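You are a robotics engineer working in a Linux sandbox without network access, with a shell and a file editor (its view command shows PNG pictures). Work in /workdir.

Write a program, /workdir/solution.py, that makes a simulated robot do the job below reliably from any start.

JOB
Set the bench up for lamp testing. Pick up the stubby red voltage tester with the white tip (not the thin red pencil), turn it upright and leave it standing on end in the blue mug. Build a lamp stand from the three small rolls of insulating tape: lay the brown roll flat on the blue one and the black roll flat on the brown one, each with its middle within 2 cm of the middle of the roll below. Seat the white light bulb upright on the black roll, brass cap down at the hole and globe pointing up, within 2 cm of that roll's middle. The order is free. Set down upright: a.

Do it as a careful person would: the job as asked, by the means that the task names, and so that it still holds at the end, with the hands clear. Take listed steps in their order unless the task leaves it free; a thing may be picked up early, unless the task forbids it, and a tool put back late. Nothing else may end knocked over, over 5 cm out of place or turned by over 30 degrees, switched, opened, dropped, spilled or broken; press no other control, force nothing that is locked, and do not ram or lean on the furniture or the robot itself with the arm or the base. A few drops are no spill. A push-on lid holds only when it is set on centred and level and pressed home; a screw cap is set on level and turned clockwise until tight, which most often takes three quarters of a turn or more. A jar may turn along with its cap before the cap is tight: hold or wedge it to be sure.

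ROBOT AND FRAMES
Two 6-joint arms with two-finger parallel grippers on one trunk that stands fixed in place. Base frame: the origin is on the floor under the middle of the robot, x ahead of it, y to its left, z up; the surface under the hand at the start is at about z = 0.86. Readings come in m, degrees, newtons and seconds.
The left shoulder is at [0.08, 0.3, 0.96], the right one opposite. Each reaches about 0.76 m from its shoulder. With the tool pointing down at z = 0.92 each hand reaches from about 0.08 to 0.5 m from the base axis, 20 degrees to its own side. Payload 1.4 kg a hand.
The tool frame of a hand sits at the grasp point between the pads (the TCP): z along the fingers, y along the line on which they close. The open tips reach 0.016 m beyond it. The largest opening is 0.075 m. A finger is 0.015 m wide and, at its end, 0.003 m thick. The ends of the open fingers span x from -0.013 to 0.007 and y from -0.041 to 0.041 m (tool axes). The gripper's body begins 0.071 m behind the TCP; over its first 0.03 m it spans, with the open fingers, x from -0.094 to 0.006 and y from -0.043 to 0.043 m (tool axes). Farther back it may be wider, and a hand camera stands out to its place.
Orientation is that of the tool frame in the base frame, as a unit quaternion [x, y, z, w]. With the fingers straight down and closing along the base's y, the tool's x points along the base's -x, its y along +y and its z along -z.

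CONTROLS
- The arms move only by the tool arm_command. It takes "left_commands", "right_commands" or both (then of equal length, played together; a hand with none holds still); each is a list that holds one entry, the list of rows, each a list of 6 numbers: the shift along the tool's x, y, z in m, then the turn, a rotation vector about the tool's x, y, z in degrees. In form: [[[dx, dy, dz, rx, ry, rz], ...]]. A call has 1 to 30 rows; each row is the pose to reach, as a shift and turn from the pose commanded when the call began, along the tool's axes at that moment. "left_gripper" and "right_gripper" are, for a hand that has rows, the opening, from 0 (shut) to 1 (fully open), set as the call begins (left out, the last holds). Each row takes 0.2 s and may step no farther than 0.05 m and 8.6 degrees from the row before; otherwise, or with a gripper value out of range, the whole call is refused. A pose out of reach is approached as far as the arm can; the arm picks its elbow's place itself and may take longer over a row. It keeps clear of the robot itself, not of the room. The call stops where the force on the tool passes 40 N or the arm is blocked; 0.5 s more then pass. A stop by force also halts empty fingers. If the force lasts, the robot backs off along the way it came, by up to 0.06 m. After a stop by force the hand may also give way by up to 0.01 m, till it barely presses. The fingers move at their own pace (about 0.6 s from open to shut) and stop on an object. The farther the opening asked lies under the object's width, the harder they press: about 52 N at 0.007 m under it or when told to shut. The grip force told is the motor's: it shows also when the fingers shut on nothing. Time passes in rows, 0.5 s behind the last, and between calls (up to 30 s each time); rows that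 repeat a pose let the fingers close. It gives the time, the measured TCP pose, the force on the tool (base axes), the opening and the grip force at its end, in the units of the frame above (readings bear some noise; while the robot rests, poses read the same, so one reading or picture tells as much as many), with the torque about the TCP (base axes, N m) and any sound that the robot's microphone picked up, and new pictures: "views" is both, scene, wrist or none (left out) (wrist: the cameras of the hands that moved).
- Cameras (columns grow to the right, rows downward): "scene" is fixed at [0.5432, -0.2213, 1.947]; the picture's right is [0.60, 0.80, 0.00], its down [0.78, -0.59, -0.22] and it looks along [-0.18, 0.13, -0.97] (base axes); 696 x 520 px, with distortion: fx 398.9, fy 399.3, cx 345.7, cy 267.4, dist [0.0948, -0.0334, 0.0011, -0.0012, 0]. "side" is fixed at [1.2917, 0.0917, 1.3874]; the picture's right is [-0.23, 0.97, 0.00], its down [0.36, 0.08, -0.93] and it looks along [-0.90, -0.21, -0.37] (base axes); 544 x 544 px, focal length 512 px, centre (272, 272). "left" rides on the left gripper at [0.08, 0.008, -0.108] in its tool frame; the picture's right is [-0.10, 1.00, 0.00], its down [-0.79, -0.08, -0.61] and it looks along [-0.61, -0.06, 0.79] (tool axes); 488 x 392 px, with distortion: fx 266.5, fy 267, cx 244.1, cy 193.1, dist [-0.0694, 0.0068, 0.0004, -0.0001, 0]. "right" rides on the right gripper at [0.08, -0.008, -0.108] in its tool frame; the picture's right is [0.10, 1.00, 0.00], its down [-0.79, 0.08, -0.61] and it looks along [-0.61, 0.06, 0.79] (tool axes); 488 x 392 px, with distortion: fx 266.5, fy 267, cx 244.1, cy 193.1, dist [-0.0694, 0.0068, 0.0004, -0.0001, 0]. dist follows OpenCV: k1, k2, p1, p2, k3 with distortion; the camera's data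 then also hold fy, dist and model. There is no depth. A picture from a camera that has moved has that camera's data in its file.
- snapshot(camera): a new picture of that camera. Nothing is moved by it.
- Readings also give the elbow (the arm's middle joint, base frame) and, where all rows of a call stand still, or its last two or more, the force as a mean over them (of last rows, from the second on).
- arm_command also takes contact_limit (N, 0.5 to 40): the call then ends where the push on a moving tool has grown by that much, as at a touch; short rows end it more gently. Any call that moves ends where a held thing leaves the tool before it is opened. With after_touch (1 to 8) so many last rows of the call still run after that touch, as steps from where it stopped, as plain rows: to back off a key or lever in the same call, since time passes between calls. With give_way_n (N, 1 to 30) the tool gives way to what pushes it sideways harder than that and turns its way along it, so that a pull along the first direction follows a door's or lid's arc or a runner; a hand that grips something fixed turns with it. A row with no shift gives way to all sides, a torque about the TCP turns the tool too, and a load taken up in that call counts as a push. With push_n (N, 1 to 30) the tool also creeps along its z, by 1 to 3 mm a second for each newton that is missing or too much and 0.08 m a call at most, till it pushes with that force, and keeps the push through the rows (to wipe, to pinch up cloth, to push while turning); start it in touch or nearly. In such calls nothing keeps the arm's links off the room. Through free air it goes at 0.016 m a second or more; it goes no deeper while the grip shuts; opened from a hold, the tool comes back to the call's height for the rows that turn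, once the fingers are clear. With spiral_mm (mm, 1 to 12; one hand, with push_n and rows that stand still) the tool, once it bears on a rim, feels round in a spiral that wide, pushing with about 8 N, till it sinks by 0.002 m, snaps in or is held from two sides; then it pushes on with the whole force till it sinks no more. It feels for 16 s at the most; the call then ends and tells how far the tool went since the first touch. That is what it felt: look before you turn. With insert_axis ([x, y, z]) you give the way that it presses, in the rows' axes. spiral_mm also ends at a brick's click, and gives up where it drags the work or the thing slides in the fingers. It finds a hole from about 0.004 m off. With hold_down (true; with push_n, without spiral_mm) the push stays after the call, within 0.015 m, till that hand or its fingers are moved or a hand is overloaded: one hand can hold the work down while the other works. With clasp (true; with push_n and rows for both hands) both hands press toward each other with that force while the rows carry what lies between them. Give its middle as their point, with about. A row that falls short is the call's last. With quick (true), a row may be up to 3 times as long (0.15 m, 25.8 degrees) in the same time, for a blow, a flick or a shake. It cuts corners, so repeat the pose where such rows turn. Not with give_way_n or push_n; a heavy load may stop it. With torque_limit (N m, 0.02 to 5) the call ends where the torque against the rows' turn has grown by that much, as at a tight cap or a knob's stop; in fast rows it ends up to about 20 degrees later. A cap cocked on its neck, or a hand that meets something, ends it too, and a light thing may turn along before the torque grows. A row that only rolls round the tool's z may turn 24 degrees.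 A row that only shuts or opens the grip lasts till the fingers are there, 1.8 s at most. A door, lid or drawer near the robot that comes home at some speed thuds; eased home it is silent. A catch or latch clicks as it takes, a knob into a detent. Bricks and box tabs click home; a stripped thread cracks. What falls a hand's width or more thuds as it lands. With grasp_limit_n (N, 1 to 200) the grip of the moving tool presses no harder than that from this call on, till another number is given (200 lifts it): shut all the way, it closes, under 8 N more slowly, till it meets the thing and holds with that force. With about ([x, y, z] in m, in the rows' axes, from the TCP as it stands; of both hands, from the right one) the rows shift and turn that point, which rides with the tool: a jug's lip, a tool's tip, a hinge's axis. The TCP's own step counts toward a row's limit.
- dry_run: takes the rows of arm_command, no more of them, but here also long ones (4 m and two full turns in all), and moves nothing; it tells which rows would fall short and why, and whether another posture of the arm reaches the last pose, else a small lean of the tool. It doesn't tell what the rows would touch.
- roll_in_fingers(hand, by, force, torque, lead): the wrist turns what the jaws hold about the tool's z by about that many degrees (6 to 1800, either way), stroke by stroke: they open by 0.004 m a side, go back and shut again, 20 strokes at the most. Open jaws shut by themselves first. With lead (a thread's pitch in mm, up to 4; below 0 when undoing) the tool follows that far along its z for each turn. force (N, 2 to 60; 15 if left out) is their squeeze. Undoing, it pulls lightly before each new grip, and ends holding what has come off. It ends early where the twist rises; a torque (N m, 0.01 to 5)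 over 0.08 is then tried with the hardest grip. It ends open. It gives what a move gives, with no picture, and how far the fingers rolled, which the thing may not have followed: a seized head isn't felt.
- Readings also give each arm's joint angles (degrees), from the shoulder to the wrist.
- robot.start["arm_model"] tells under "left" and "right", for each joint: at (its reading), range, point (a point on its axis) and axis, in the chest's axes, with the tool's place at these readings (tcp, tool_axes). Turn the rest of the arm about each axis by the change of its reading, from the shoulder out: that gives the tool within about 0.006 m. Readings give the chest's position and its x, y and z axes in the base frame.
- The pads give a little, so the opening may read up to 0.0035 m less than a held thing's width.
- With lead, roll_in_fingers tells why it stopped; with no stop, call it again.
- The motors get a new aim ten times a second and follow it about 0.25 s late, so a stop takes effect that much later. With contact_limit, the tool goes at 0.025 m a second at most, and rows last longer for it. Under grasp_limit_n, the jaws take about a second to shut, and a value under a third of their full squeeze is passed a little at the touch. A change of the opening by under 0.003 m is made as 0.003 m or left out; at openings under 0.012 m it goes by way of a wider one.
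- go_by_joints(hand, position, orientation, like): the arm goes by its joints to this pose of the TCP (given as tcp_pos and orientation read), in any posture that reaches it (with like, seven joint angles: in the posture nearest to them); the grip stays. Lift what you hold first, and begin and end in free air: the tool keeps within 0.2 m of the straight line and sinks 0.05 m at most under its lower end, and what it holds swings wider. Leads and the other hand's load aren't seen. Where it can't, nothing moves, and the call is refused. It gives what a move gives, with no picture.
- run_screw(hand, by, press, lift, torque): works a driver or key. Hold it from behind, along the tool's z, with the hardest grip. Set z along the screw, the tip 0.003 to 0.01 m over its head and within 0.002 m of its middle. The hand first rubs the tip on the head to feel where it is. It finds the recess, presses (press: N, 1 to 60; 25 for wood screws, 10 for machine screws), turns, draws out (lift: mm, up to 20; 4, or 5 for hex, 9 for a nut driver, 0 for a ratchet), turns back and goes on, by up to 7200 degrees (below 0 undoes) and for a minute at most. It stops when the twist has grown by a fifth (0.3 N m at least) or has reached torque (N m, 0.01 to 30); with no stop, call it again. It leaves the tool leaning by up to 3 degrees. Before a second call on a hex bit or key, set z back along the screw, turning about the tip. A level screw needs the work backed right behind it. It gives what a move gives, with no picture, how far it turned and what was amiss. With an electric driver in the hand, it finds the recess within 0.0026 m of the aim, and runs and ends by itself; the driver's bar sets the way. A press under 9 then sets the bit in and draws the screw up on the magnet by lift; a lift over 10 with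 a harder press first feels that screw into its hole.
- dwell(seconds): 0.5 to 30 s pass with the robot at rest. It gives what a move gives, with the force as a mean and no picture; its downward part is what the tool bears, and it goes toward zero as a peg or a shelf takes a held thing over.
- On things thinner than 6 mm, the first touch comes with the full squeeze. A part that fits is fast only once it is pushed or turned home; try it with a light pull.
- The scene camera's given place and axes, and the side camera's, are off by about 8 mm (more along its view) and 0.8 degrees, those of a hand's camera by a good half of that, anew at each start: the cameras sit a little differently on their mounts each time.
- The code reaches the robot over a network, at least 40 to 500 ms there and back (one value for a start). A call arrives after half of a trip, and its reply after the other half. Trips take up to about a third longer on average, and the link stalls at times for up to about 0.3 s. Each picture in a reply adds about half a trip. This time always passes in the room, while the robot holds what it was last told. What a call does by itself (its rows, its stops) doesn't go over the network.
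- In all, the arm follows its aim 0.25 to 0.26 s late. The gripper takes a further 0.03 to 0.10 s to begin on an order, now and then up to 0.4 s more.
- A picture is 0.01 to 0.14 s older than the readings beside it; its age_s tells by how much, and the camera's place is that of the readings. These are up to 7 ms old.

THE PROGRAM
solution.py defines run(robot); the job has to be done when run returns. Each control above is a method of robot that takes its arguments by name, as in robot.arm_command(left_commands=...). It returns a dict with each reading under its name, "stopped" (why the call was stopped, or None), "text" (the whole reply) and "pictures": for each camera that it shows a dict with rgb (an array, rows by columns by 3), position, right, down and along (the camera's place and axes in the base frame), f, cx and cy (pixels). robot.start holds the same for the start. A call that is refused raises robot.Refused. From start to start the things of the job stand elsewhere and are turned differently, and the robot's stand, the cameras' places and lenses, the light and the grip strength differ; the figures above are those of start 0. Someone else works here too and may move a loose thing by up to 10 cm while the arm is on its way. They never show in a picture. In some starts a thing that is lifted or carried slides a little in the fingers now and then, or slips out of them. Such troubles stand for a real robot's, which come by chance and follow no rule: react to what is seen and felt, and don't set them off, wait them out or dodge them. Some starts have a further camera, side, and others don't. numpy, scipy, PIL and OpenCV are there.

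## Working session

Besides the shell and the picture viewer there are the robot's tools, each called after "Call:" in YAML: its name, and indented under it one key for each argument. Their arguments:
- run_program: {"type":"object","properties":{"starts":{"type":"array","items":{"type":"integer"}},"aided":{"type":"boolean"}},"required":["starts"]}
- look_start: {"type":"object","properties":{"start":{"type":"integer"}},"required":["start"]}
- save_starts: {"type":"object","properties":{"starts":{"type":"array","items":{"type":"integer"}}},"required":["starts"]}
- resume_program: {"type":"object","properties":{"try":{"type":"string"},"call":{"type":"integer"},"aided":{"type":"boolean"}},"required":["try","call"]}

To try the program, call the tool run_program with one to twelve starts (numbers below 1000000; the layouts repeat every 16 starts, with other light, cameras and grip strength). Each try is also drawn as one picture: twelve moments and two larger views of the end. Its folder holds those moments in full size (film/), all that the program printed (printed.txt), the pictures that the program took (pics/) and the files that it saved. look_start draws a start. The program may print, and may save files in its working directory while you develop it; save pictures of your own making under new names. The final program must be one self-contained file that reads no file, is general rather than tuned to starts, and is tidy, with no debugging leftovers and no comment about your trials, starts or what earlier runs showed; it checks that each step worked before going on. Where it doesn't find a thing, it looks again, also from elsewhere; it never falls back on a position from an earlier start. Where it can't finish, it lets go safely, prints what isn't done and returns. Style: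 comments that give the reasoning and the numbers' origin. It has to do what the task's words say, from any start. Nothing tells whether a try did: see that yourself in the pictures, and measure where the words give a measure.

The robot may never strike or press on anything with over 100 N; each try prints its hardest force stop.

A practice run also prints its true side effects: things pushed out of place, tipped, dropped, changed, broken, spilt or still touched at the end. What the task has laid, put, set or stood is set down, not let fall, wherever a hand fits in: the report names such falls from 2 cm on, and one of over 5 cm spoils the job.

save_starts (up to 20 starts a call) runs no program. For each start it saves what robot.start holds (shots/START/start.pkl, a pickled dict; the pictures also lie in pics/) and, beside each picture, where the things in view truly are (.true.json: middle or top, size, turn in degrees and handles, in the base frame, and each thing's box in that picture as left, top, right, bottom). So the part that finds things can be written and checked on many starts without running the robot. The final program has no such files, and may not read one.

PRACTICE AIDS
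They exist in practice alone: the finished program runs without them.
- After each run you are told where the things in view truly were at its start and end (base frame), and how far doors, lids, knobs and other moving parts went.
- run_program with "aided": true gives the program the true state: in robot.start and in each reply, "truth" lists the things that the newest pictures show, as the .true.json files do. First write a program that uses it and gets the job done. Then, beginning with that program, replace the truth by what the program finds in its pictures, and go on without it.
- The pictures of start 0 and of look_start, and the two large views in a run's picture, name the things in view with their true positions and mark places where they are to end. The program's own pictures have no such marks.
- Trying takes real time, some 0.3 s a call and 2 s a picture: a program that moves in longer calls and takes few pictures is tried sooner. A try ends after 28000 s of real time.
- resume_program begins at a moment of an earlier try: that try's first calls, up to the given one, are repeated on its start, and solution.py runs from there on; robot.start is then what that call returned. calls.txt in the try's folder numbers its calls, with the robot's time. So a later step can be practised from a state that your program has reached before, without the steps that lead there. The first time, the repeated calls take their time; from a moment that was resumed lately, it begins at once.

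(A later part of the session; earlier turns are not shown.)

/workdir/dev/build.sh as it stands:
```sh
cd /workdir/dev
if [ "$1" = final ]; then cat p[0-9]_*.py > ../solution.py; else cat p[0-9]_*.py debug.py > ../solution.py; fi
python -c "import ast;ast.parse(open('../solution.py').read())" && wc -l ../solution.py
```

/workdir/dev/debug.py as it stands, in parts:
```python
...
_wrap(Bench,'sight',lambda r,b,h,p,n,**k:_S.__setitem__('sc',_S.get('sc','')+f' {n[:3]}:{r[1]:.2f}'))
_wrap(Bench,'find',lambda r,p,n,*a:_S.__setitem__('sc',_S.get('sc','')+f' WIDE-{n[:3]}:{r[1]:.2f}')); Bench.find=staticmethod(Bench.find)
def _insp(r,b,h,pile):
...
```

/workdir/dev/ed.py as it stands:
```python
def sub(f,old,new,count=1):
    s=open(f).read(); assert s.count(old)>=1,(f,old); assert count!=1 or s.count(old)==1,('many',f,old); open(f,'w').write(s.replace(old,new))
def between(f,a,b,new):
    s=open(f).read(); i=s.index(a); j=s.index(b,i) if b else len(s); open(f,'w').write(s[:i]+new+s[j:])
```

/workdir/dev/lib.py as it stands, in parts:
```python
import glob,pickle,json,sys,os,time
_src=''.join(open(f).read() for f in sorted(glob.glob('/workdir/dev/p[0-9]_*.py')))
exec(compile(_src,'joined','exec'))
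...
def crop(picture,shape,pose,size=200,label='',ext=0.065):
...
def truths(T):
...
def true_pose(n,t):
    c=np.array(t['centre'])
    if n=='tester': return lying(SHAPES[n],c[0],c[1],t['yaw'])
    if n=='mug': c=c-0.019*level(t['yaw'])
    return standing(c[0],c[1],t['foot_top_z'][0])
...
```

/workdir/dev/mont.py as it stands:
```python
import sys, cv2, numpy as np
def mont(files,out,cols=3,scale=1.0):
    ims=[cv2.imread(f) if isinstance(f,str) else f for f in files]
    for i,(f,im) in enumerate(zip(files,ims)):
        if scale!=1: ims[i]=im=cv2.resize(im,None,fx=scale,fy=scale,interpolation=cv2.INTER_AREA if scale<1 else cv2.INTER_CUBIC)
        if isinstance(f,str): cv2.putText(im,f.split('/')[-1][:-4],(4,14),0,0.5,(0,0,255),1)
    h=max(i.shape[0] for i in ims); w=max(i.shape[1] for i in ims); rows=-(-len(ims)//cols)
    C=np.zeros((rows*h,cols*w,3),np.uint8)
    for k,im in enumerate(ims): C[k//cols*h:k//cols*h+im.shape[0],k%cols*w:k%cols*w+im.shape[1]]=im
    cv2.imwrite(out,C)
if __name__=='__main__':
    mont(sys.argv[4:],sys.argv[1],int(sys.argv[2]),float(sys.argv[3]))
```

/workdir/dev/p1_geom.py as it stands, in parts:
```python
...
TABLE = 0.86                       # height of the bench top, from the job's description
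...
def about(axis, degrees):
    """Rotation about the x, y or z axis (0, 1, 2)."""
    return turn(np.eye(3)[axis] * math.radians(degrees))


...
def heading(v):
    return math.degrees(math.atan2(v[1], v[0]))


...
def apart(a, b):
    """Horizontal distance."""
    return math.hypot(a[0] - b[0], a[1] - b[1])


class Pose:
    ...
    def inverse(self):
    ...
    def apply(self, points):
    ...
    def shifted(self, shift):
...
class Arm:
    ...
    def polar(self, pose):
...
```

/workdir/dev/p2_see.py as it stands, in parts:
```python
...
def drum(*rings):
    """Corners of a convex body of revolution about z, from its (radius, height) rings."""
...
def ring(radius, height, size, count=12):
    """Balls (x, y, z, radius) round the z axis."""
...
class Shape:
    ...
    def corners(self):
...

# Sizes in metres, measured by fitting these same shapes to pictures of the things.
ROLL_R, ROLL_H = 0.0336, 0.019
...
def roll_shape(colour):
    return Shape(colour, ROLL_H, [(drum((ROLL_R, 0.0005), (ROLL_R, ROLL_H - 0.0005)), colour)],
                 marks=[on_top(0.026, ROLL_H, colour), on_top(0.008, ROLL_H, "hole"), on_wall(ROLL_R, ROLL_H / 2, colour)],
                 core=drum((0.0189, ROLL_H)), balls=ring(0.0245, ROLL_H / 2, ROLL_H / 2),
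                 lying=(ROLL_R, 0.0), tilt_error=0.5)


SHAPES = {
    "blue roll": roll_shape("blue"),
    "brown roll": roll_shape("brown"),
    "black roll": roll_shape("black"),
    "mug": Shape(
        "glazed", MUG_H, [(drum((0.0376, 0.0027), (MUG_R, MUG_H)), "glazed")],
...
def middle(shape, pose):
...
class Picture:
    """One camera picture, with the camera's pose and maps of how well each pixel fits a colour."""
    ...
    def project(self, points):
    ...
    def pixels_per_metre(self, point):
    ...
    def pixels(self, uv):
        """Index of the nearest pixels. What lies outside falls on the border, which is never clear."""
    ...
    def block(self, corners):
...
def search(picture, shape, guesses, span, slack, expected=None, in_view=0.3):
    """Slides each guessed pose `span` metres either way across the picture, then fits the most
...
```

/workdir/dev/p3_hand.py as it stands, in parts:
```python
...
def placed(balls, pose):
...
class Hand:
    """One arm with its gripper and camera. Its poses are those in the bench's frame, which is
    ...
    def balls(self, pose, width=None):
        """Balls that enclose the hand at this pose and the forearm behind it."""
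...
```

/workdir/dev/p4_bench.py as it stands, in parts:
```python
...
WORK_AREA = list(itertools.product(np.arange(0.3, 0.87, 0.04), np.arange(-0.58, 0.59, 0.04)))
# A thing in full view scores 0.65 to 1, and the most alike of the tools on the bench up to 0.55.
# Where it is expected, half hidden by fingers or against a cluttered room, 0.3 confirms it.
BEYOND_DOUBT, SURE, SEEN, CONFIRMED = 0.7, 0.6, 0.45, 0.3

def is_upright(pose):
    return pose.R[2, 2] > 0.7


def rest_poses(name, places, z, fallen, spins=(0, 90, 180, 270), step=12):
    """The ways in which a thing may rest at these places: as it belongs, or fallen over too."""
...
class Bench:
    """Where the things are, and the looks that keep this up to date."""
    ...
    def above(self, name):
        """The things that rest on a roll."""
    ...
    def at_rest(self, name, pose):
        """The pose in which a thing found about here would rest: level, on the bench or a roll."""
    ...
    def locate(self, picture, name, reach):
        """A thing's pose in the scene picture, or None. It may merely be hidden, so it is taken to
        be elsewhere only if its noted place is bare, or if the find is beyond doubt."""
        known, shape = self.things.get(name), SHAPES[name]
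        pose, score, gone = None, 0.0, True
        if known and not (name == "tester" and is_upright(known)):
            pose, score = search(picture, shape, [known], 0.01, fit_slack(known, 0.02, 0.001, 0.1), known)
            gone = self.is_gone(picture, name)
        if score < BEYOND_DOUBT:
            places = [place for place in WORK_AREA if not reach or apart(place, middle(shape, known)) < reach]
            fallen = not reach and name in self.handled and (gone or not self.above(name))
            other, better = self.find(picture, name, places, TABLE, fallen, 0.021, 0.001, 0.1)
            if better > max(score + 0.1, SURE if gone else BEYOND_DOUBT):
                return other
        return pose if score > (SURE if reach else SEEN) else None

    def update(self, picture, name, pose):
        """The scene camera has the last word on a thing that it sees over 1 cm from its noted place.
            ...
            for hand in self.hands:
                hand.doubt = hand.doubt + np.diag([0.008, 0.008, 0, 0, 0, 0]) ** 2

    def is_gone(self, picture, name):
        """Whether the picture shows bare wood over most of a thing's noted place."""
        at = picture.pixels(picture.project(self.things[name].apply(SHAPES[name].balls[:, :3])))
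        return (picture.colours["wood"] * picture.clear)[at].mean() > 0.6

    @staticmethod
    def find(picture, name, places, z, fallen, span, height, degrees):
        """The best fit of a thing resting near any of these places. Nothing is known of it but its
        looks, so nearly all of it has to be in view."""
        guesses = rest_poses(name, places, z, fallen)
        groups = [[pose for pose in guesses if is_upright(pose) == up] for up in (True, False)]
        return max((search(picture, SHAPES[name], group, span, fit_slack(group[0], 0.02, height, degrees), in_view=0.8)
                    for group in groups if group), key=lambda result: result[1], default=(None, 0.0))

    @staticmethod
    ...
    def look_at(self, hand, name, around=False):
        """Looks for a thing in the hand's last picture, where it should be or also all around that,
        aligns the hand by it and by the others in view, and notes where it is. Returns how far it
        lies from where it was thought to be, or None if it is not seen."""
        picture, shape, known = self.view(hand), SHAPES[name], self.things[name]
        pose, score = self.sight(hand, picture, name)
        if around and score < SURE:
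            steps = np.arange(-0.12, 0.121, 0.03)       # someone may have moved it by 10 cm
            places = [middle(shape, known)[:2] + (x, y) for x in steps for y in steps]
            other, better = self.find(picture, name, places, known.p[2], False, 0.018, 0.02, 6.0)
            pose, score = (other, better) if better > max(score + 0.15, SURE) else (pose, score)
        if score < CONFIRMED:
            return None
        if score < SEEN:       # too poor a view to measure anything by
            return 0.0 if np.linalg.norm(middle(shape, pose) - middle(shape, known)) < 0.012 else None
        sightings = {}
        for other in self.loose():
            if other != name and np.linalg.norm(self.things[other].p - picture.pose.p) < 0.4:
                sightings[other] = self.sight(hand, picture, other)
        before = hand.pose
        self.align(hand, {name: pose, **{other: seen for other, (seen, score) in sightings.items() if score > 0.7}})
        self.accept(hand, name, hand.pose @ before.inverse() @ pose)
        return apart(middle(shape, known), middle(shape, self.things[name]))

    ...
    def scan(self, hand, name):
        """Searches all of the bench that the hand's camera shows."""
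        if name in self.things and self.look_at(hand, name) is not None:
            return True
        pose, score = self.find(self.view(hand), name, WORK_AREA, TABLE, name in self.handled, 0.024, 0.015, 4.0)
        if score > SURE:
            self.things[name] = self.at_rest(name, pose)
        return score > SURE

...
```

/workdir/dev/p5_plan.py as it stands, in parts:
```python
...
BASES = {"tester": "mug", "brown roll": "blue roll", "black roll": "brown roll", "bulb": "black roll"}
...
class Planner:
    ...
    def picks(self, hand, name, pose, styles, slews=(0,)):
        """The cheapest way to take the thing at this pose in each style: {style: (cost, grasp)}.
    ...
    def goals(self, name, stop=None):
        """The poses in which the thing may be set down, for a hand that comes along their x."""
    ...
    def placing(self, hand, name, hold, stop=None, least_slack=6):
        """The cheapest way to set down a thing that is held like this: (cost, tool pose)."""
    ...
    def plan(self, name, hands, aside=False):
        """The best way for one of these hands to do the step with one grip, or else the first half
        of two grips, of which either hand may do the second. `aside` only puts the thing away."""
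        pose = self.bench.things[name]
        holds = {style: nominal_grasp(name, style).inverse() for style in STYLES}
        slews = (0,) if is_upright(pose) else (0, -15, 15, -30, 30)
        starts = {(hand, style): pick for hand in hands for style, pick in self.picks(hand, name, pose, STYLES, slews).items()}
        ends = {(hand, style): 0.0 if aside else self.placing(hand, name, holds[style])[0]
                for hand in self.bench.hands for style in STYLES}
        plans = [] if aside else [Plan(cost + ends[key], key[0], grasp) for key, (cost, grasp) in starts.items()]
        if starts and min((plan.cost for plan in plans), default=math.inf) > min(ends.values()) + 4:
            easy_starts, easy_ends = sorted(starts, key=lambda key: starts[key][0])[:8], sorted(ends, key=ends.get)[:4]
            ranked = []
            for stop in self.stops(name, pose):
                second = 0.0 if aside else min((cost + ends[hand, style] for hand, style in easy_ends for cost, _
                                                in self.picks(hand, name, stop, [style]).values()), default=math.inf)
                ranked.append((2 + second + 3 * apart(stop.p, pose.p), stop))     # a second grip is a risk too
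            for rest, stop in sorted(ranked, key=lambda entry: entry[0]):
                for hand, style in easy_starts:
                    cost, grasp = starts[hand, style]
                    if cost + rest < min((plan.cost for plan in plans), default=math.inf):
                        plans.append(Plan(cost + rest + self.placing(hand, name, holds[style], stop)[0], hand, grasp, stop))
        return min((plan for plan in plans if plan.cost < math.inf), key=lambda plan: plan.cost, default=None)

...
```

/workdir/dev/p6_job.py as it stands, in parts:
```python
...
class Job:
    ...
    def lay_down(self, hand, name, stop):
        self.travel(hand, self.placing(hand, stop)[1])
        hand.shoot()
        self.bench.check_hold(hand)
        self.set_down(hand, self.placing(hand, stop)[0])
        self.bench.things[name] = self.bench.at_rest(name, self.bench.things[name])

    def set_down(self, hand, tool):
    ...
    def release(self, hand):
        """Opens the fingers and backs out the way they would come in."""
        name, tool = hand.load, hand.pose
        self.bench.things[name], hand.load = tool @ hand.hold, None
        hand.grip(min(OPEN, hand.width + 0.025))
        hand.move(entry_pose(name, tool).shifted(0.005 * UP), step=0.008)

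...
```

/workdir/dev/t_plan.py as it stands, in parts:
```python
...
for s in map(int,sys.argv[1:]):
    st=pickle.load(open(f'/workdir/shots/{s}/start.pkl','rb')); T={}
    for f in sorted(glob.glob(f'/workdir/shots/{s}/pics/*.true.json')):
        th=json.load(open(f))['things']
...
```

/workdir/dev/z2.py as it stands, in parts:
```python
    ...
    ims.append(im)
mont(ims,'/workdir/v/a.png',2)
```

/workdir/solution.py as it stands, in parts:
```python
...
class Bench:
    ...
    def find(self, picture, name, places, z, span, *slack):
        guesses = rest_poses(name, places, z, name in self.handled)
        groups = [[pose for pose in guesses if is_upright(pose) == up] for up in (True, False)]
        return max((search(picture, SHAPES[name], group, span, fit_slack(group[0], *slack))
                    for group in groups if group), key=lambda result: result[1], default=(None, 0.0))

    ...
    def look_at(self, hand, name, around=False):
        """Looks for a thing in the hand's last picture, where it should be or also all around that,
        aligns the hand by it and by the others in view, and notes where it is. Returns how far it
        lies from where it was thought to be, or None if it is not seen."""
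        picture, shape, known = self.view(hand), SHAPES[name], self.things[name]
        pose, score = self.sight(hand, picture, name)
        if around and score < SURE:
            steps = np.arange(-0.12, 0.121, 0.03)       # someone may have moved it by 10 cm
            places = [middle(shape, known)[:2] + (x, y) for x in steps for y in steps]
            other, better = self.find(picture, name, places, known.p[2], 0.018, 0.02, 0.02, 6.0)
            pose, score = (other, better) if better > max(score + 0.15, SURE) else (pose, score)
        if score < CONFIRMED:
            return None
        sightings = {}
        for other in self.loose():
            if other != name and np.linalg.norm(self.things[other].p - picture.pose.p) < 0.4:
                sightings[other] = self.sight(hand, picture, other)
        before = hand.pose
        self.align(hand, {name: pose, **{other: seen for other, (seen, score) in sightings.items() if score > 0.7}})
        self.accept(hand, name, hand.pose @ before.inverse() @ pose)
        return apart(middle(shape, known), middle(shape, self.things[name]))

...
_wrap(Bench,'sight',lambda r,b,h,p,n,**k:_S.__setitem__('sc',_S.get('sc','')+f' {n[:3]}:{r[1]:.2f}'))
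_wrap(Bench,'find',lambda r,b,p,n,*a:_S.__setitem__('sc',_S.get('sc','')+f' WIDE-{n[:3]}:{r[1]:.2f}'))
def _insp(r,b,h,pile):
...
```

```bash
cd /workdir/dev && cat > /tmp/e2.py <<'EOF'
import sys; sys.path.insert(0,'/workdir/dev')
from ed import *
f='p6_job.py'
sub(f,'''        self.bench.things[name], hand.load = tool @ hand.hold, None
''','''        self.bench.things[name], hand.load = self.bench.at_rest(name, tool @ hand.hold), None
''')
sub(f,'''        self.bench.things[name] = self.bench.at_rest(name, self.bench.things[name])
''','')
EOF
python /tmp/e2.py; cat > t_scene.py <<'EOF'
# true score, best look-alike (upright / fallen) per thing on saved starts
from lib import *
from multiprocessing import Pool
class R: pass
def one(s):
    cv2.setNumThreads(1)
    st=pickle.load(open(f'/workdir/shots/{s}/start.pkl','rb')); T={}
    for f in sorted(glob.glob(f'/workdir/shots/{s}/pics/*.true.json')):
        th=json.load(open(f))['things']
        if sum(t['name'].startswith('roll') for t in th)==3: T.update(truths(th))
        else: T.update({k:v for k,v in truths(th).items() if 'roll' not in k})
    r=R(); r.start=st; hands=[Hand(r,'right'),Hand(r,'left')]
    P=Picture(st['pictures']['scene'])
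    free=P.clear.copy()
    for hand in hands:
        for ball in hand.balls(hand.pose): P.block(drum((ball[3] + 0.01, 0.0))[::4] + ball[:3])
    out=[]; ims=[]
    for n,sh in SHAPES.items():
        if n not in T: out.append(f'{n[:3]} ?'); continue
        tp=true_pose(n,T[n]); vis=P.clear[P.pixels(P.project(tp.apply(sh.corners())))].mean(); inpic=free[P.pixels(P.project(tp.apply(sh.corners())))].mean()
        near=[p for p in WORK_AREA if apart(p,middle(sh,tp))<0.045]; far=[p for p in WORK_AREA if apart(p,middle(sh,tp))>0.06+sh.height*0.5]
        pose,sc=Bench.find(P,n,near,TABLE,False,0.021,0.001,0.1)
        p2,s2=Bench.find(P,n,far,TABLE,len(sys.argv)>3,0.021,0.001,0.1)
        out.append(f"{n[:3]} {sc:.2f}/{s2:.2f}"+('' if vis>0.95 else f'(v{vis:.1f})')+('' if inpic>0.99 else f'(EDGE{inpic:.1f})'))
        if vis>0.95 and sc<0.66: ims.append(crop(P,sh,pose or tp,label=f'{s} {n} {sc:.2f}'))
        if s2>0.5: ims.append(crop(P,sh,p2,label=f'{s} FALSE {n[:3]} {s2:.2f}'))
    return s,out,ims
ims=[]
with Pool(2) as p:
    for s,out,i in p.imap(one,[s for s in range(int(sys.argv[1]),int(sys.argv[2])) if os.path.exists(f'/workdir/shots/{s}')]):
        print(s,*out); ims+=i
if ims: mont(ims[:42],'/workdir/v/a.png',7)
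EOF
time python t_scene.py 0 57
```

```text
0 blu 0.85/0.00 bro 0.93/0.00 bla 0.00/0.00(v0.5) mug 0.86/0.26 bul 0.76/0.18 tes 0.72/0.00
1 blu 0.95/0.00 bro 0.99/0.00 bla 0.83/0.00 mug 0.78/0.20 bul 0.96/0.20 tes 0.76/0.00
2 blu 0.79/0.00 bro 0.99/0.00 bla 0.84/0.15 mug 0.84/0.29 bul 0.84/0.19 tes 0.70/0.00
3 blu 0.87/0.00 bro 0.96/0.00 bla 0.89/0.00 mug 0.91/0.24 bul 0.95/0.21 tes 0.77/0.00
4 blu 0.97/0.00 bro 0.68/0.00(v0.5) bla 0.98/0.00 mug 0.88/0.24 bul 0.73/0.32 tes 0.78/0.00
5 blu 0.82/0.00 bro 0.99/0.00 bla 0.86/0.00 mug 0.82/0.19 bul 0.96/0.12 tes 0.78/0.00
6 blu 0.94/0.00 bro 0.97/0.00 bla 0.93/0.07 mug 0.86/0.18 bul 0.97/0.14 tes 0.77/0.00
7 blu 0.94/0.00 bro 0.00/0.00(v0.0) bla 0.86/0.00 mug 0.80/0.20 bul 0.98/0.26 tes 0.76/0.00(v0.9)
8 blu 0.88/0.00 bro 0.92/0.00 bla 0.90/0.00 mug 0.81/0.25 bul 0.80/0.24 tes 0.64/0.00(v0.8)
9 blu 0.99/0.00 bro 0.67/0.00(v0.7) bla 0.94/0.00 mug 0.77/0.25 bul 0.86/0.25 tes 0.82/0.00
10 blu 0.90/0.00 bro 0.91/0.00 bla 0.82/0.00 mug 0.83/0.19 bul 0.77/0.24 tes 0.63/0.00
11 blu 0.95/0.00 bro 0.00/0.00(v0.5) bla 0.92/0.19 mug 0.74/0.24 bul 0.90/0.14 tes 0.75/0.00
12 blu 0.95/0.00 bro 0.88/0.00 bla 0.97/0.00 mug 0.88/0.30 bul 0.90/0.24 tes 0.00/0.00(v0.4)
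13 blu 0.63/0.00(v0.8) bro 0.84/0.00(v0.7) bla 0.90/0.00 mug 0.86/0.19 bul 0.94/0.17 tes 0.83/0.00
14 blu 0.97/0.00 bro 0.98/0.00 bla 0.84/0.00 mug 0.85/0.17 bul 0.94/0.20 tes 0.77/0.00
15 blu 0.95/0.00 bro 0.90/0.00 bla 0.94/0.15 mug 0.76/0.22 bul 0.74/0.18 tes 0.79/0.00
16 blu 0.79/0.00 bro 0.90/0.00 bla 0.44/0.00(v0.6) mug 0.77/0.35 bul 0.78/0.22 tes 0.61/0.00
17 blu 0.83/0.00 bro 0.98/0.00 bla 0.81/0.00 mug 0.82/0.21 bul 0.99/0.15 tes 0.82/0.00
18 blu 0.96/0.00 bro 0.92/0.00 bla 0.89/0.00 mug 0.84/0.26 bul 0.88/0.16 tes 0.81/0.00
19 blu 0.87/0.00 bro 0.95/0.00 bla 0.85/0.00 mug 0.88/0.26 bul 0.92/0.19 tes 0.77/0.00
20 blu 0.93/0.00 bro 0.49/0.00(v0.7) bla 0.96/0.00 mug 0.92/0.24 bul 0.91/0.26 tes 0.69/0.00
21 blu 0.97/0.00 bro 0.87/0.00(v0.8) bla 0.77/0.00 mug 0.89/0.18 bul 0.90/0.24 tes 0.80/0.00
22 blu 0.89/0.00 bro 0.89/0.00 bla 0.84/0.00 mug 0.86/0.23 bul 0.90/0.23 tes 0.76/0.00
23 blu 0.94/0.00 bro 0.00/0.00(v0.2) bla 0.87/0.00 mug 0.87/0.23 bul 0.99/0.16 tes 0.80/0.00
24 blu 0.89/0.00 bro 0.96/0.00 bla 0.88/0.00 mug 0.85/0.22 bul 0.94/0.24 tes 0.65/0.00(v0.8)
26 blu 0.86/0.00 bro 0.94/0.00 bla 0.94/0.00 mug 0.79/0.20 bul 0.91/0.24 tes 0.68/0.00
27 blu 0.99/0.00 bro 0.11/0.00(v0.4) bla 0.90/0.19 mug 0.75/0.20 bul 0.94/0.16 tes 0.80/0.00
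28 blu 0.83/0.00 bro 0.98/0.00 bla 0.93/0.21 mug 0.78/0.30 bul 0.76/0.18 tes 0.21/0.00(v0.4)
29 blu 0.82/0.00 bro 0.50/0.00(v0.7) bla 0.92/0.00 mug 0.82/0.26 bul 0.74/0.22 tes 0.73/0.00
30 blu 0.97/0.00 bro 0.94/0.00 bla 0.87/0.00 mug 0.93/0.18 bul 0.96/0.16 tes 0.83/0.00
31 blu 0.98/0.00 bro 0.92/0.00(v0.8) bla 0.95/0.00 mug 0.84/0.20 bul 0.92/0.25 tes 0.79/0.00
32 blu 0.95/0.00 bro 0.88/0.00 bla 0.57/0.00(v0.6) mug 0.83/0.22 bul 0.92/0.22 tes 0.63/0.00
33 blu 0.82/0.00 bro 0.98/0.00 bla 0.83/0.00 mug 0.80/0.23 bul 0.99/0.15 tes 0.84/0.00
34 blu 0.68/0.00 bro 0.98/0.00 bla 0.89/0.00 mug 0.69/0.28 bul 0.80/0.22 tes 0.69/0.00
35 blu 0.89/0.00 bro 0.96/0.00 bla 0.91/0.00 mug 0.79/0.25 bul 0.69/0.20 tes 0.77/0.00
36 blu 0.95/0.00 bro 0.92/0.00(v0.9) bla 0.95/0.14 mug 0.88/0.18 bul 0.92/0.25 tes 0.69/0.00
37 blu 0.98/0.00 bro 0.92/0.00(v0.7) bla 0.79/0.00 mug 0.88/0.19 bul 0.89/0.23 tes 0.82/0.00
38 blu 0.94/0.00 bro 0.96/0.00 bla 0.85/0.00 mug 0.87/0.24 bul 0.89/0.22 tes 0.76/0.00
39 blu 0.98/0.00 bro 0.00/0.00(v0.0) bla 0.83/0.00 mug 0.86/0.17 bul 0.97/0.24 tes 0.82/0.00
40 blu 0.91/0.00 bro 0.98/0.00 bla 0.88/0.16 mug 0.80/0.23 bul 0.77/0.22 tes 0.37/0.00(v0.9)
41 blu 0.93/0.00 bro 0.51/0.00(v0.7) bla 0.95/0.00 mug 0.77/0.21 bul 0.94/0.26 tes 0.73/0.00
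42 blu 0.73/0.00 bro 0.95/0.00 bla 0.95/0.00 mug 0.72/0.24 bul 0.90/0.26 tes 0.63/0.00
43 blu 0.94/0.00 bro 0.52/0.00(v0.5) bla 0.91/0.00 mug 0.90/0.19 bul 0.95/0.15 tes 0.76/0.00
44 blu 0.93/0.00 bro 0.91/0.00 bla 0.88/0.00 mug 0.84/0.18 bul 0.91/0.23 tes 0.00/0.00(v0.1)
45 blu 0.87/0.00 bro 0.73/0.00(v0.8) bla 0.90/0.00 mug 0.82/0.22 bul 0.72/0.22 tes 0.67/0.00
46 blu 0.95/0.00 bro 0.89/0.00 bla 0.96/0.00 mug 0.89/0.25 bul 0.89/0.21 tes 0.80/0.00
47 blu 0.91/0.00 bro 0.95/0.00 bla 0.89/0.00 mug 0.88/0.19 bul 0.91/0.26 tes 0.74/0.00
48 blu 0.96/0.00 bro 0.86/0.00 bla 0.46/0.00(v0.5) mug 0.84/0.21 bul 0.89/0.26 tes 0.64/0.00
49 blu 0.92/0.00 bro 0.36/0.00 bla 0.79/0.00 mug 0.84/0.27 bul 0.87/0.21 tes 0.86/0.00
50 blu 0.90/0.00 bro 0.89/0.00 bla 0.87/0.00 mug 0.90/0.14 bul 0.90/0.18 tes 0.84/0.00
51 blu 0.89/0.00 bro 0.97/0.00 bla 0.90/0.00 mug 0.85/0.22 bul 0.75/0.20 tes 0.74/0.00
52 blu 0.97/0.00 bro 0.66/0.00(v0.6) bla 0.97/0.00 mug 0.86/0.18 bul 0.82/0.30 tes 0.78/0.00
53 blu 0.86/0.00 bro 0.89/0.00(v0.8) bla 0.81/0.17 mug 0.85/0.22 bul 0.76/0.22 tes 0.68/0.00
54 blu 0.91/0.00 bro 0.95/0.00 bla 0.86/0.00 mug 0.87/0.24 bul 0.91/0.22 tes 0.75/0.00
55 blu 0.94/0.00 bro 0.00/0.00(v0.0) bla 0.84/0.00 mug 0.89/0.23 bul 0.94/0.17 tes 0.80/0.00
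56 blu 0.84/0.00 bro 0.94/0.00 bla 0.89/0.00 mug 0.77/0.27 bul 0.73/0.25 tes 0.57/0.00(v0.7)
real	1m44.679s
user	3m22.267s
sys	0m1.085s
```

```bash
cd /workdir/dev && cp ../v/a.png ../v/a0.png; time python t_scene.py 0 24 fallen | sed 's/ [0-9.]*\// /g; s/(v[0-9.]*)//g'
```

```text
0 blu 0.36 bro 0.25 bla 0.46 mug 0.26 bul 0.28 tes 0.00
1 blu 0.30 bro 0.19 bla 0.51 mug 0.20 bul 0.25 tes 0.00
2 blu 0.18 bro 0.21 bla 0.49 mug 0.29 bul 0.23 tes 0.00
3 blu 0.27 bro 0.17 bla 0.54 mug 0.24 bul 0.31 tes 0.00
4 blu 0.29 bro 0.19 bla 0.75 mug 0.24 bul 0.32 tes 0.00
5 blu 0.22 bro 0.28 bla 0.62 mug 0.19 bul 0.25 tes 0.00
6 blu 0.22 bro 0.23 bla 0.69 mug 0.18 bul 0.26 tes 0.00
7 blu 0.29 bro 0.19 bla 0.47 mug 0.20 bul 0.26 tes 0.00
8 blu 0.36 bro 0.20 bla 0.51 mug 0.25 bul 0.30 tes 0.00
9 blu 0.23 bro 0.19 bla 0.78 mug 0.25 bul 0.25 tes 0.00
10 blu 0.35 bro 0.26 bla 0.64 mug 0.19 bul 0.30 tes 0.00
11 blu 0.27 bro 0.15 bla 0.49 mug 0.24 bul 0.25 tes 0.00
12 blu 0.25 bro 0.09 bla 0.75 mug 0.30 bul 0.27 tes 0.00
13 blu 0.37 bro 0.19 bla 0.35 mug 0.19 bul 0.26 tes 0.00
14 blu 0.35 bro 0.16 bla 0.62 mug 0.17 bul 0.30 tes 0.00
15 blu 0.28 bro 0.19 bla 0.65 mug 0.22 bul 0.27 tes 0.00
16 blu 0.25 bro 0.19 bla 0.47 mug 0.35 bul 0.27 tes 0.00
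17 blu 0.18 bro 0.21 bla 0.37 mug 0.21 bul 0.26 tes 0.00
18 blu 0.31 bro 0.19 bla 0.45 mug 0.26 bul 0.32 tes 0.00
19 blu 0.27 bro 0.13 bla 0.36 mug 0.26 bul 0.29 tes 0.00
20 blu 0.20 bro 0.18 bla 0.84 mug 0.24 bul 0.26 tes 0.00
21 blu 0.22 bro 0.20 bla 0.42 mug 0.18 bul 0.31 tes 0.00
22 blu 0.30 bro 0.19 bla 0.72 mug 0.23 bul 0.31 tes 0.00
23 blu 0.15 bro 0.23 bla 0.43 mug 0.23 bul 0.26 tes 0.00
real	5m29.296s
user	10m49.187s
sys	0m0.549s
```

View /workdir/v/a0.png

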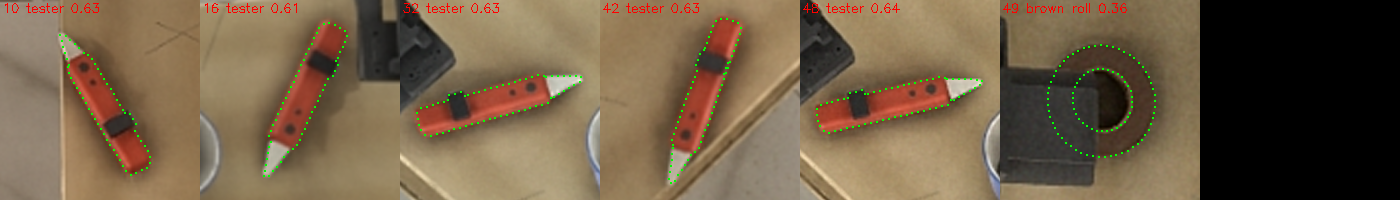

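```bash
cd /workdir/dev && cat > /tmp/e3.py <<'EOF'
import sys; sys.path.insert(0,'/workdir/dev')
from ed import *
f='p2_see.py'
sub(f,'''balls=ring(0.0245, ROLL_H / 2, ROLL_H / 2),
                 lying=(ROLL_R, 0.0), tilt_error=0.5)''','''balls=ring(0.0245, ROLL_H / 2, ROLL_H / 2), tilt_error=0.5)''')
f='p4_bench.py'
between(f,'# A thing in full view scores','def is_upright','''# A thing in full view scores 0.6 to 1, its look-alikes no more than 0.35. Where it is expected,
# half hidden by fingers or against a cluttered room, a score of 0.3 confirms it.
SURE, SEEN, CONFIRMED = 0.6, 0.45, 0.3


''')
sub(f,'if score < BEYOND_DOUBT:','if score < SURE:')
sub(f,'''            fallen = not reach and name in self.handled and (gone or not self.above(name))
            other, better = self.find(picture, name, places, TABLE, fallen, 0.021, 0.001, 0.1)
            if better > max(score + 0.1, SURE if gone else BEYOND_DOUBT):''','''            other, better = self.find(picture, name, places, TABLE, 0.021, 0.001, 0.1)
            if better > max(score + 0.1, SEEN if gone else SURE):''')
sub(f,'or if the find is beyond doubt.','or if the find is a sure one.')
sub(f,'''    @staticmethod
    def find(picture, name, places, z, fallen, span, height, degrees):''','''    def find(self, picture, name, places, z, span, height, degrees):''')
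sub(f,'rest_poses(name, places, z, fallen)\n        groups','rest_poses(name, places, z, name in self.handled)\n        groups')
sub(f,'known.p[2], False, 0.018','known.p[2], 0.018')
sub(f,'TABLE, name in self.handled, 0.024','TABLE, 0.024')
sub(f,'ball[3] + 0.01, 0.0','ball[3] + 0.02, 0.0')
sub('debug.py',"lambda r,p,n,*a:_S.__setitem__('sc',_S.get('sc','')+f' WIDE-{n[:3]}:{r[1]:.2f}')); Bench.find=staticmethod(Bench.find)","lambda r,b,p,n,*a:_S.__setitem__('sc',_S.get('sc','')+f' WIDE-{n[:3]}:{r[1]:.2f}'))")
EOF
python /tmp/e3.py; cat > t_fall.py <<'EOF'
# can a fallen bulb / tester be brought to its goal from random places?
from lib import *
from multiprocessing import Pool
class R: pass
name=sys.argv[1]
def one(k):
    cv2.setNumThreads(1); rng=np.random.default_rng(k); s=k%16
    st=pickle.load(open(f'/workdir/shots/{s}/start.pkl','rb')); T={}
    for f in sorted(glob.glob(f'/workdir/shots/{s}/pics/*.true.json')):
        th=json.load(open(f))['things']
        if sum(t['name'].startswith('roll') for t in th)==3: T.update(truths(th))
        else: T.update({k:v for k,v in truths(th).items() if 'roll' not in k})
    r=R(); r.start=st; job=Job(r); B=job.bench; B.scene=Picture(st['pictures']['scene']); B.bare=cv2.medianBlur(B.scene.colours['wood'],5)*B.scene.clear
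    for h in job.hands:
        for ball in h.balls(h.pose): cv2.circle(B.bare,tuple(int(v) for v in B.scene.project(ball[:3])),int((ball[3]+0.025)*B.scene.pixels_per_metre(ball[:3])),1.0,-1)
    off=search(B.scene,SHAPES['mug'],[true_pose('mug',T['mug'])],0.03,[.02,.02,.0005,.1,.1,.1])[0].p-true_pose('mug',T['mug']).p; off[2]=0
    B.scene.pose=B.scene.pose.shifted(-off)
    for n,t in T.items(): B.things[n]=true_pose(n,t)
    for n,p in B.things.items(): cv2.circle(B.bare,tuple(int(v) for v in B.scene.project(middle(SHAPES[n],p))),int(0.075*380),1.0,-1)
    B.things['mug'].R=about(2,T['mug']['yaw']); out=[]
    if name=='bulb':
        for n in ('tester','brown roll','black roll'): B.things[n]=job.planner.goals(n)[0]
    a,b=middle(SHAPES[name],B.things[name]),B.things[BASES[name]].p
    while True:
        c=a+(b-a)*max(0,rng.uniform(-0.5,1))+rng.normal(0,0.035,3); hd=rng.uniform(-180,180)
        p=lying(SHAPES[name],c[0],c[1],hd,0 if name=='bulb' else 90*rng.integers(4)); o=B.balls([name]); m=placed(SHAPES[name].balls,p)
        if (cdist(m[:,:3],o[:,:3])-o[:,3]-m[:,3:]).min()>0.005: break
    B.things[name]=p; out.append(f'{s} ({c[0]:.2f},{c[1]:.2f},{hd:.0f})')
    for i in range(3):
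        t=time.time(); p=job.planner.plan(name,job.hands); h=p and p.hand
        if p is None: out.append(f'NONE'); break
        g=B.things[name]@p.grasp; c,tool=job.planner.placing(h,name,p.grasp.inverse(),p.stop)
        f=lambda q:','.join('%.0f'%v for v in h.arm.polar(q)[3:])
        out.append(f"{h.name[0]} {time.time()-t:.0f}s c{p.cost:.1f} [{f(g)}]>[{f(tool)}]"+(f" STOP({middle(SHAPES[name],p.stop)[0]:.2f},{middle(SHAPES[name],p.stop)[1]:.2f},{'up' if is_upright(p.stop) else round(heading(p.stop.R[:,2]))})" if p.stop else ''))
        if p.stop is None: break
        B.things[name]=p.stop
    return ' | '.join(out)
with Pool(2) as p:
    for o in p.imap(one,range(int(sys.argv[2]),int(sys.argv[3]))): print(o)
EOF
sh build.sh; time python t_fall.py bulb 0 32
```

```text
1676 ../solution.py
0 (0.64,-0.19,113) | r 1s c3.3 [23,-15,-114]>[65,-0,-16]
1 (0.71,-0.16,-68) | NONE
2 (0.75,-0.29,36) | NONE
3 (0.62,-0.36,-146) | r 1s c2.8 [26,21,-36]>[29,-43,-129]
4 (0.56,-0.16,16) | NONE
5 (0.61,-0.39,180) | r 5s c5.0 [28,4,-8]>[33,47,131] STOP(0.61,-0.43,up) | r 1s c0.1 [45,2,-2]>[45,3,-3]
6 (0.70,-0.30,63) | r 11s c15.3 [43,17,-45]>[13,34,-65] STOP(0.46,-0.34,80) | r 2s c1.2 [3,-14,-82]>[70,2,-1]
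7 (0.61,-0.21,-72) | r 5s c4.1 [20,7,92]>[80,2,14]
8 (0.44,-0.35,133) | r 1s c2.1 [28,-35,-133]>[42,3,19]
9 (0.49,-0.23,78) | r 2s c2.2 [5,-1,-66]>[85,-1,0]
10 (0.69,-0.23,164) | r 5s c4.1 [46,-17,16]>[18,31,123] STOP(0.57,-0.23,up) | r 1s c0.1 [45,2,-2]>[45,3,-3]
11 (0.75,-0.23,-127) | r 8s c7.5 [52,20,-33]>[24,-28,-109] STOP(0.55,-0.19,up) | r 1s c0.0 [35,-2,2]>[35,-2,3]
12 (0.78,-0.30,-54) | NONE
13 (0.48,-0.17,-152) | r 1s c2.1 [38,7,-9]>[27,37,130]
14 (0.63,-0.14,26) | NONEmultiprocessing.pool.RemoteTraceback: 
"""
Traceback (most recent call last):
  File "/workdir/dev/t_fall.py", line 34, in one
    out.append(f"{h.name[0]} {time.time()-t:.0f}s c{p.cost:.1f} [{f(g)}]>[{f(tool)}]"+(f" STOP({middle(SHAPES[name],p.stop)[0]:.2f},{middle(SHAPES[name],p.stop)[1]:.2f},{'up' if is_upright(p.stop) else round(heading(p.stop.R[:,2]))})" if p.stop else ''))
                                                                           ~^^^^^^
  File "/workdir/dev/t_fall.py", line 33, in <lambda>
    f=lambda q:','.join('%.0f'%v for v in h.arm.polar(q)[3:])
                                          ~~~~~~~~~~~^^^
  File "joined", line 141, in polar
AttributeError: 'NoneType' object has no attribute 'p'
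"""

The above exception was the direct cause of the following exception:

Traceback (most recent call last):
  File "/workdir/dev/t_fall.py", line 39, in <module>
    for o in p.imap(one,range(int(sys.argv[2]),int(sys.argv[3]))): print(o)
             ~~~~~~^^^^^^^^^^^^^^^^^^^^^^^^^^^^^^^^^^^^^^^^^^^^^^
AttributeError: 'NoneType' object has no attribute 'p'

real	0m38.482s
user	1m15.799s
sys	0m0.343s
```

```bash
cd /workdir/dev && cat > /tmp/e4.py <<'EOF'
import sys; sys.path.insert(0,'/workdir/dev')
from ed import *
f='p5_plan.py'
sub(f,'''            easy_starts, easy_ends = sorted(starts, key=lambda key: starts[key][0])[:8], sorted(ends, key=ends.get)[:4]
''','''            easy_starts = sorted(starts, key=lambda key: starts[key][0])[:8]
            easy_ends = sorted((key for key in ends if key[1][0] % 20 == 0 and ends[key] < 5), key=ends.get)[:5]
''')
sub('t_fall.py','p.grasp.inverse(),p.stop)','p.grasp.inverse(),p.stop,2)')
sub('t_fall.py',"""','.join('%.0f'%v for v in h.arm.polar(q)[3:])""","""','.join('%.0f'%v for v in h.arm.polar(q)[3:]) if q else '??'""")
EOF
python /tmp/e4.py; time python t_fall.py bulb 0 40
```

```text
0 (0.64,-0.19,113) | r 1s c3.3 [23,-15,-114]>[65,-0,-16]
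1 (0.71,-0.16,-68) | NONE
2 (0.75,-0.29,36) | NONE
3 (0.62,-0.36,-146) | r 1s c2.8 [26,21,-36]>[29,-43,-129]
4 (0.56,-0.16,16) | r 9s c6.9 [27,-0,0]>[11,-24,64] STOP(0.52,-0.24,-60) | r 2s c1.8 [8,7,65]>[80,-0,0]
5 (0.61,-0.39,180) | r 4s c5.3 [28,4,-8]>[33,47,131] STOP(0.61,-0.43,up) | r 1s c0.1 [45,2,-2]>[45,3,-3]
6 (0.70,-0.30,63) | r 13s c12.2 [43,17,-45]>[16,33,-59] STOP(0.46,-0.30,80) | r 2s c1.3 [2,-14,-76]>[70,2,-1]
7 (0.61,-0.21,-72) | r 5s c4.1 [20,7,92]>[80,2,14]
8 (0.44,-0.35,133) | r 1s c2.1 [28,-35,-133]>[42,3,19]
9 (0.49,-0.23,78) | r 2s c2.2 [5,-1,-66]>[85,-1,0]
10 (0.69,-0.23,164) | r 5s c4.3 [46,-17,16]>[18,31,123] STOP(0.57,-0.23,up) | r 1s c0.1 [45,2,-2]>[45,3,-3]
11 (0.75,-0.23,-127) | r 10s c6.8 [52,20,-33]>[24,-28,-108] STOP(0.55,-0.27,up) | r 1s c0.0 [35,-2,3]>[35,-2,3]
12 (0.78,-0.30,-54) | NONE
13 (0.48,-0.17,-152) | r 1s c2.1 [38,7,-9]>[27,37,130]
14 (0.63,-0.14,26) | r 11s c8.8 [40,13,-22]>[30,32,-45] STOP(0.47,0.06,80) | l 2s c1.3 [12,-21,-108]>[60,-2,1]
15 (0.64,-0.23,26) | r 6s c11.0 [39,18,-29]>[31,-31,38] STOP(0.52,-0.27,-60) | r 1s c1.8 [7,8,61]>[80,-4,1]
0 (0.68,-0.21,44) | r 10s c9.9 [45,18,-30]>[22,42,-58] STOP(0.52,-0.21,80) | r 2s c1.8 [8,-7,-66]>[80,-4,1]
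1 (0.70,-0.23,-174) | r 10s c4.4 [48,-0,0]>[18,-31,-122] STOP(0.58,-0.27,up) | r 1s c0.1 [45,-2,2]>[45,3,-3]
2 (0.72,-0.23,169) | r 7s c5.1 [48,-10,16]>[19,30,124] STOP(0.60,-0.31,up) | r 1s c0.3 [55,1,-1]>[55,3,-2]
3 (0.73,-0.33,-68) | NONE
4 (0.63,-0.12,-33) | r 11s c9.7 [36,-12,32]>[21,-26,45] STOP(0.51,-0.24,-60) | r 2s c1.7 [5,1,65]>[85,-0,0]
5 (0.69,-0.34,47) | NONE
6 (0.67,-0.30,-15) | r 13s c9.2 [42,-6,14]>[15,-39,67] STOP(0.43,-0.34,-80) | r 2s c1.2 [0,14,71]>[70,2,-1]
7 (0.60,-0.19,55) | r 6s c12.1 [29,25,-53]>[28,-29,40] STOP(0.56,-0.27,-60) | r 1s c2.7 [14,6,61]>[85,-0,0]
8 (0.50,-0.35,23) | r 1s c1.9 [4,-4,-28]>[85,-3,0]
9 (0.53,-0.33,-179) | r 2s c1.5 [43,3,-3]>[22,-34,-125]
10 (0.53,-0.17,113) | r 2s c1.6 [11,-13,-94]>[70,4,-1]
11 (0.64,-0.14,155) | r 1s c3.8 [31,-16,42]>[28,-44,-127]
12 (0.75,-0.37,103) | NONE
13 (0.68,-0.25,-133) | r 1s c3.0 [36,26,-38]>[23,33,128]
14 (0.73,-0.19,102) | NONE
15 (0.59,-0.20,-71) | r 1s c3.5 [16,12,93]>[74,0,15]
0 (0.73,-0.33,67) | r 10s c14.7 [50,20,-35]>[??] STOP(0.53,-0.21,-60) | r 2s c1.9 [8,7,67]>[80,-4,1]
1 (0.68,-0.17,32) | NONE
2 (0.73,-0.19,-6) | r 7s c15.1 [56,-9,12]>[31,-50,52] STOP(0.57,-0.23,-60) | r 1s c2.8 [14,5,65]>[85,4,-0]
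3 (0.73,-0.33,-145) | r 6s c5.5 [47,15,-20]>[23,-32,-105] STOP(0.57,-0.33,up) | r 1s c0.0 [40,2,-2]>[40,-1,2]
4 (0.58,-0.18,66) | r 10s c4.2 [19,-7,-66]>[90,-0,-14]
5 (0.62,-0.34,-65) | r 4s c5.3 [21,-1,73]>[??]
6 (0.67,-0.21,121) | r 1s c3.4 [38,-34,48]>[26,31,110]
7 (0.63,-0.23,29) | r 9s c8.6 [36,8,-19]>[19,-32,57] STOP(0.55,-0.27,-60) | r 2s c2.2 [10,3,62]>[85,-0,0]
real	1m59.085s
user	3m46.296s
sys	0m0.504s
```

```bash
cd /workdir/dev && cat > /tmp/e5.py <<'EOF'
import sys; sys.path.insert(0,'/workdir/dev')
from ed import *
f='p5_plan.py'
sub(f,'''(0, -15, 15, -30, 30)''','''range(-45, 46, 15)''')
sub(f,'''                second = 0.0 if aside else min((cost + ends[hand, style] for hand, style in easy_ends for cost, _
                                                in self.picks(hand, name, stop, [style]).values()), default=math.inf)
''','''                seconds = [cost + ends[hand, style] for hand, style in easy_ends
                           for cost, _ in self.picks(hand, name, stop, [style]).values()]
                second = 0.0 if aside else min(seconds, default=50 * stop.p[0])     # else at least nearer
''')
EOF
python /tmp/e5.py; sh build.sh; time python t_fall.py bulb 0 22 | cut -c1-170
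```

```text
1678 ../solution.py
0 (0.64,-0.19,113) | r 2s c3.3 [23,-15,-114]>[65,-0,-16]
1 (0.71,-0.16,-68) | r 7s c41.4 [52,-16,31]>[32,12,-26] STOP(0.59,-0.16,0) | r 9s c8.4 [31,-7,12]>[17,-27,57] STOP(0.55,-0.28,-60) | r 2s c2.5 [9,4,60]>[85,4,-0]
2 (0.75,-0.29,36) | NONE
3 (0.62,-0.36,-146) | r 2s c2.8 [26,21,-36]>[29,-43,-129]
4 (0.56,-0.16,16) | r 10s c6.9 [27,-0,0]>[11,-24,64] STOP(0.52,-0.24,-60) | r 2s c1.8 [8,7,65]>[80,-0,0]
5 (0.61,-0.39,180) | r 5s c5.3 [28,4,-8]>[33,47,131] STOP(0.61,-0.43,up) | r 1s c0.1 [45,2,-2]>[45,3,-3]
6 (0.70,-0.30,63) | r 13s c12.2 [43,17,-45]>[16,33,-59] STOP(0.46,-0.30,80) | r 2s c1.3 [2,-14,-76]>[70,2,-1]
7 (0.61,-0.21,-72) | r 6s c4.1 [20,7,92]>[80,2,14]
8 (0.44,-0.35,133) | r 2s c2.1 [28,-35,-133]>[42,3,19]
9 (0.49,-0.23,78) | r 2s c2.2 [5,-1,-66]>[85,-1,0]
10 (0.69,-0.23,164) | r 5s c4.3 [46,-17,16]>[18,31,123] STOP(0.57,-0.23,up) | r 1s c0.1 [45,2,-2]>[45,3,-3]
11 (0.75,-0.23,-127) | r 10s c6.8 [52,20,-33]>[24,-28,-108] STOP(0.55,-0.27,up) | r 1s c0.0 [35,-2,3]>[35,-2,3]
12 (0.78,-0.30,-54) | NONE
13 (0.48,-0.17,-152) | r 2s c2.1 [38,7,-9]>[27,37,130]
14 (0.63,-0.14,26) | r 11s c8.8 [40,13,-22]>[30,32,-45] STOP(0.47,0.06,80) | l 2s c1.3 [12,-21,-108]>[60,-2,1]
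15 (0.64,-0.23,26) | r 6s c11.0 [39,18,-29]>[31,-31,38] STOP(0.52,-0.27,-60) | r 2s c1.8 [7,8,61]>[80,-4,1]
0 (0.68,-0.21,44) | r 10s c9.9 [45,18,-30]>[22,42,-58] STOP(0.52,-0.21,80) | r 2s c1.8 [8,-7,-66]>[80,-4,1]
1 (0.70,-0.23,-174) | r 10s c4.4 [48,-0,0]>[18,-31,-122] STOP(0.58,-0.27,up) | r 1s c0.1 [45,-2,2]>[45,3,-3]
2 (0.72,-0.23,169) | r 7s c5.1 [48,-10,16]>[19,30,124] STOP(0.60,-0.31,up) | r 1s c0.3 [55,1,-1]>[55,3,-2]
3 (0.73,-0.33,-68) | r 5s c39.3 [49,-11,36]>[31,14,-28] STOP(0.61,-0.33,0) | r 8s c9.1 [32,2,-3]>[16,28,-58] STOP(0.57,-0.33,60) | r 2s c2.7 [14,-6,-61]>[85,-2,0]
4 (0.63,-0.12,-33) | r 12s c9.7 [36,-12,32]>[21,-26,45] STOP(0.51,-0.24,-60) | r 2s c1.7 [5,1,65]>[85,-0,0]
5 (0.69,-0.34,47) | r 4s c35.9 [43,21,-28]>[45,-3,6] STOP(0.61,-0.38,0) | r 6s c9.2 [36,5,-7]>[18,32,-58] STOP(0.57,-0.34,60) | r 2s c2.7 [14,-5,-62]>[85,4,-0]
real	1m31.894s
user	2m55.048s
sys	0m0.295s
```

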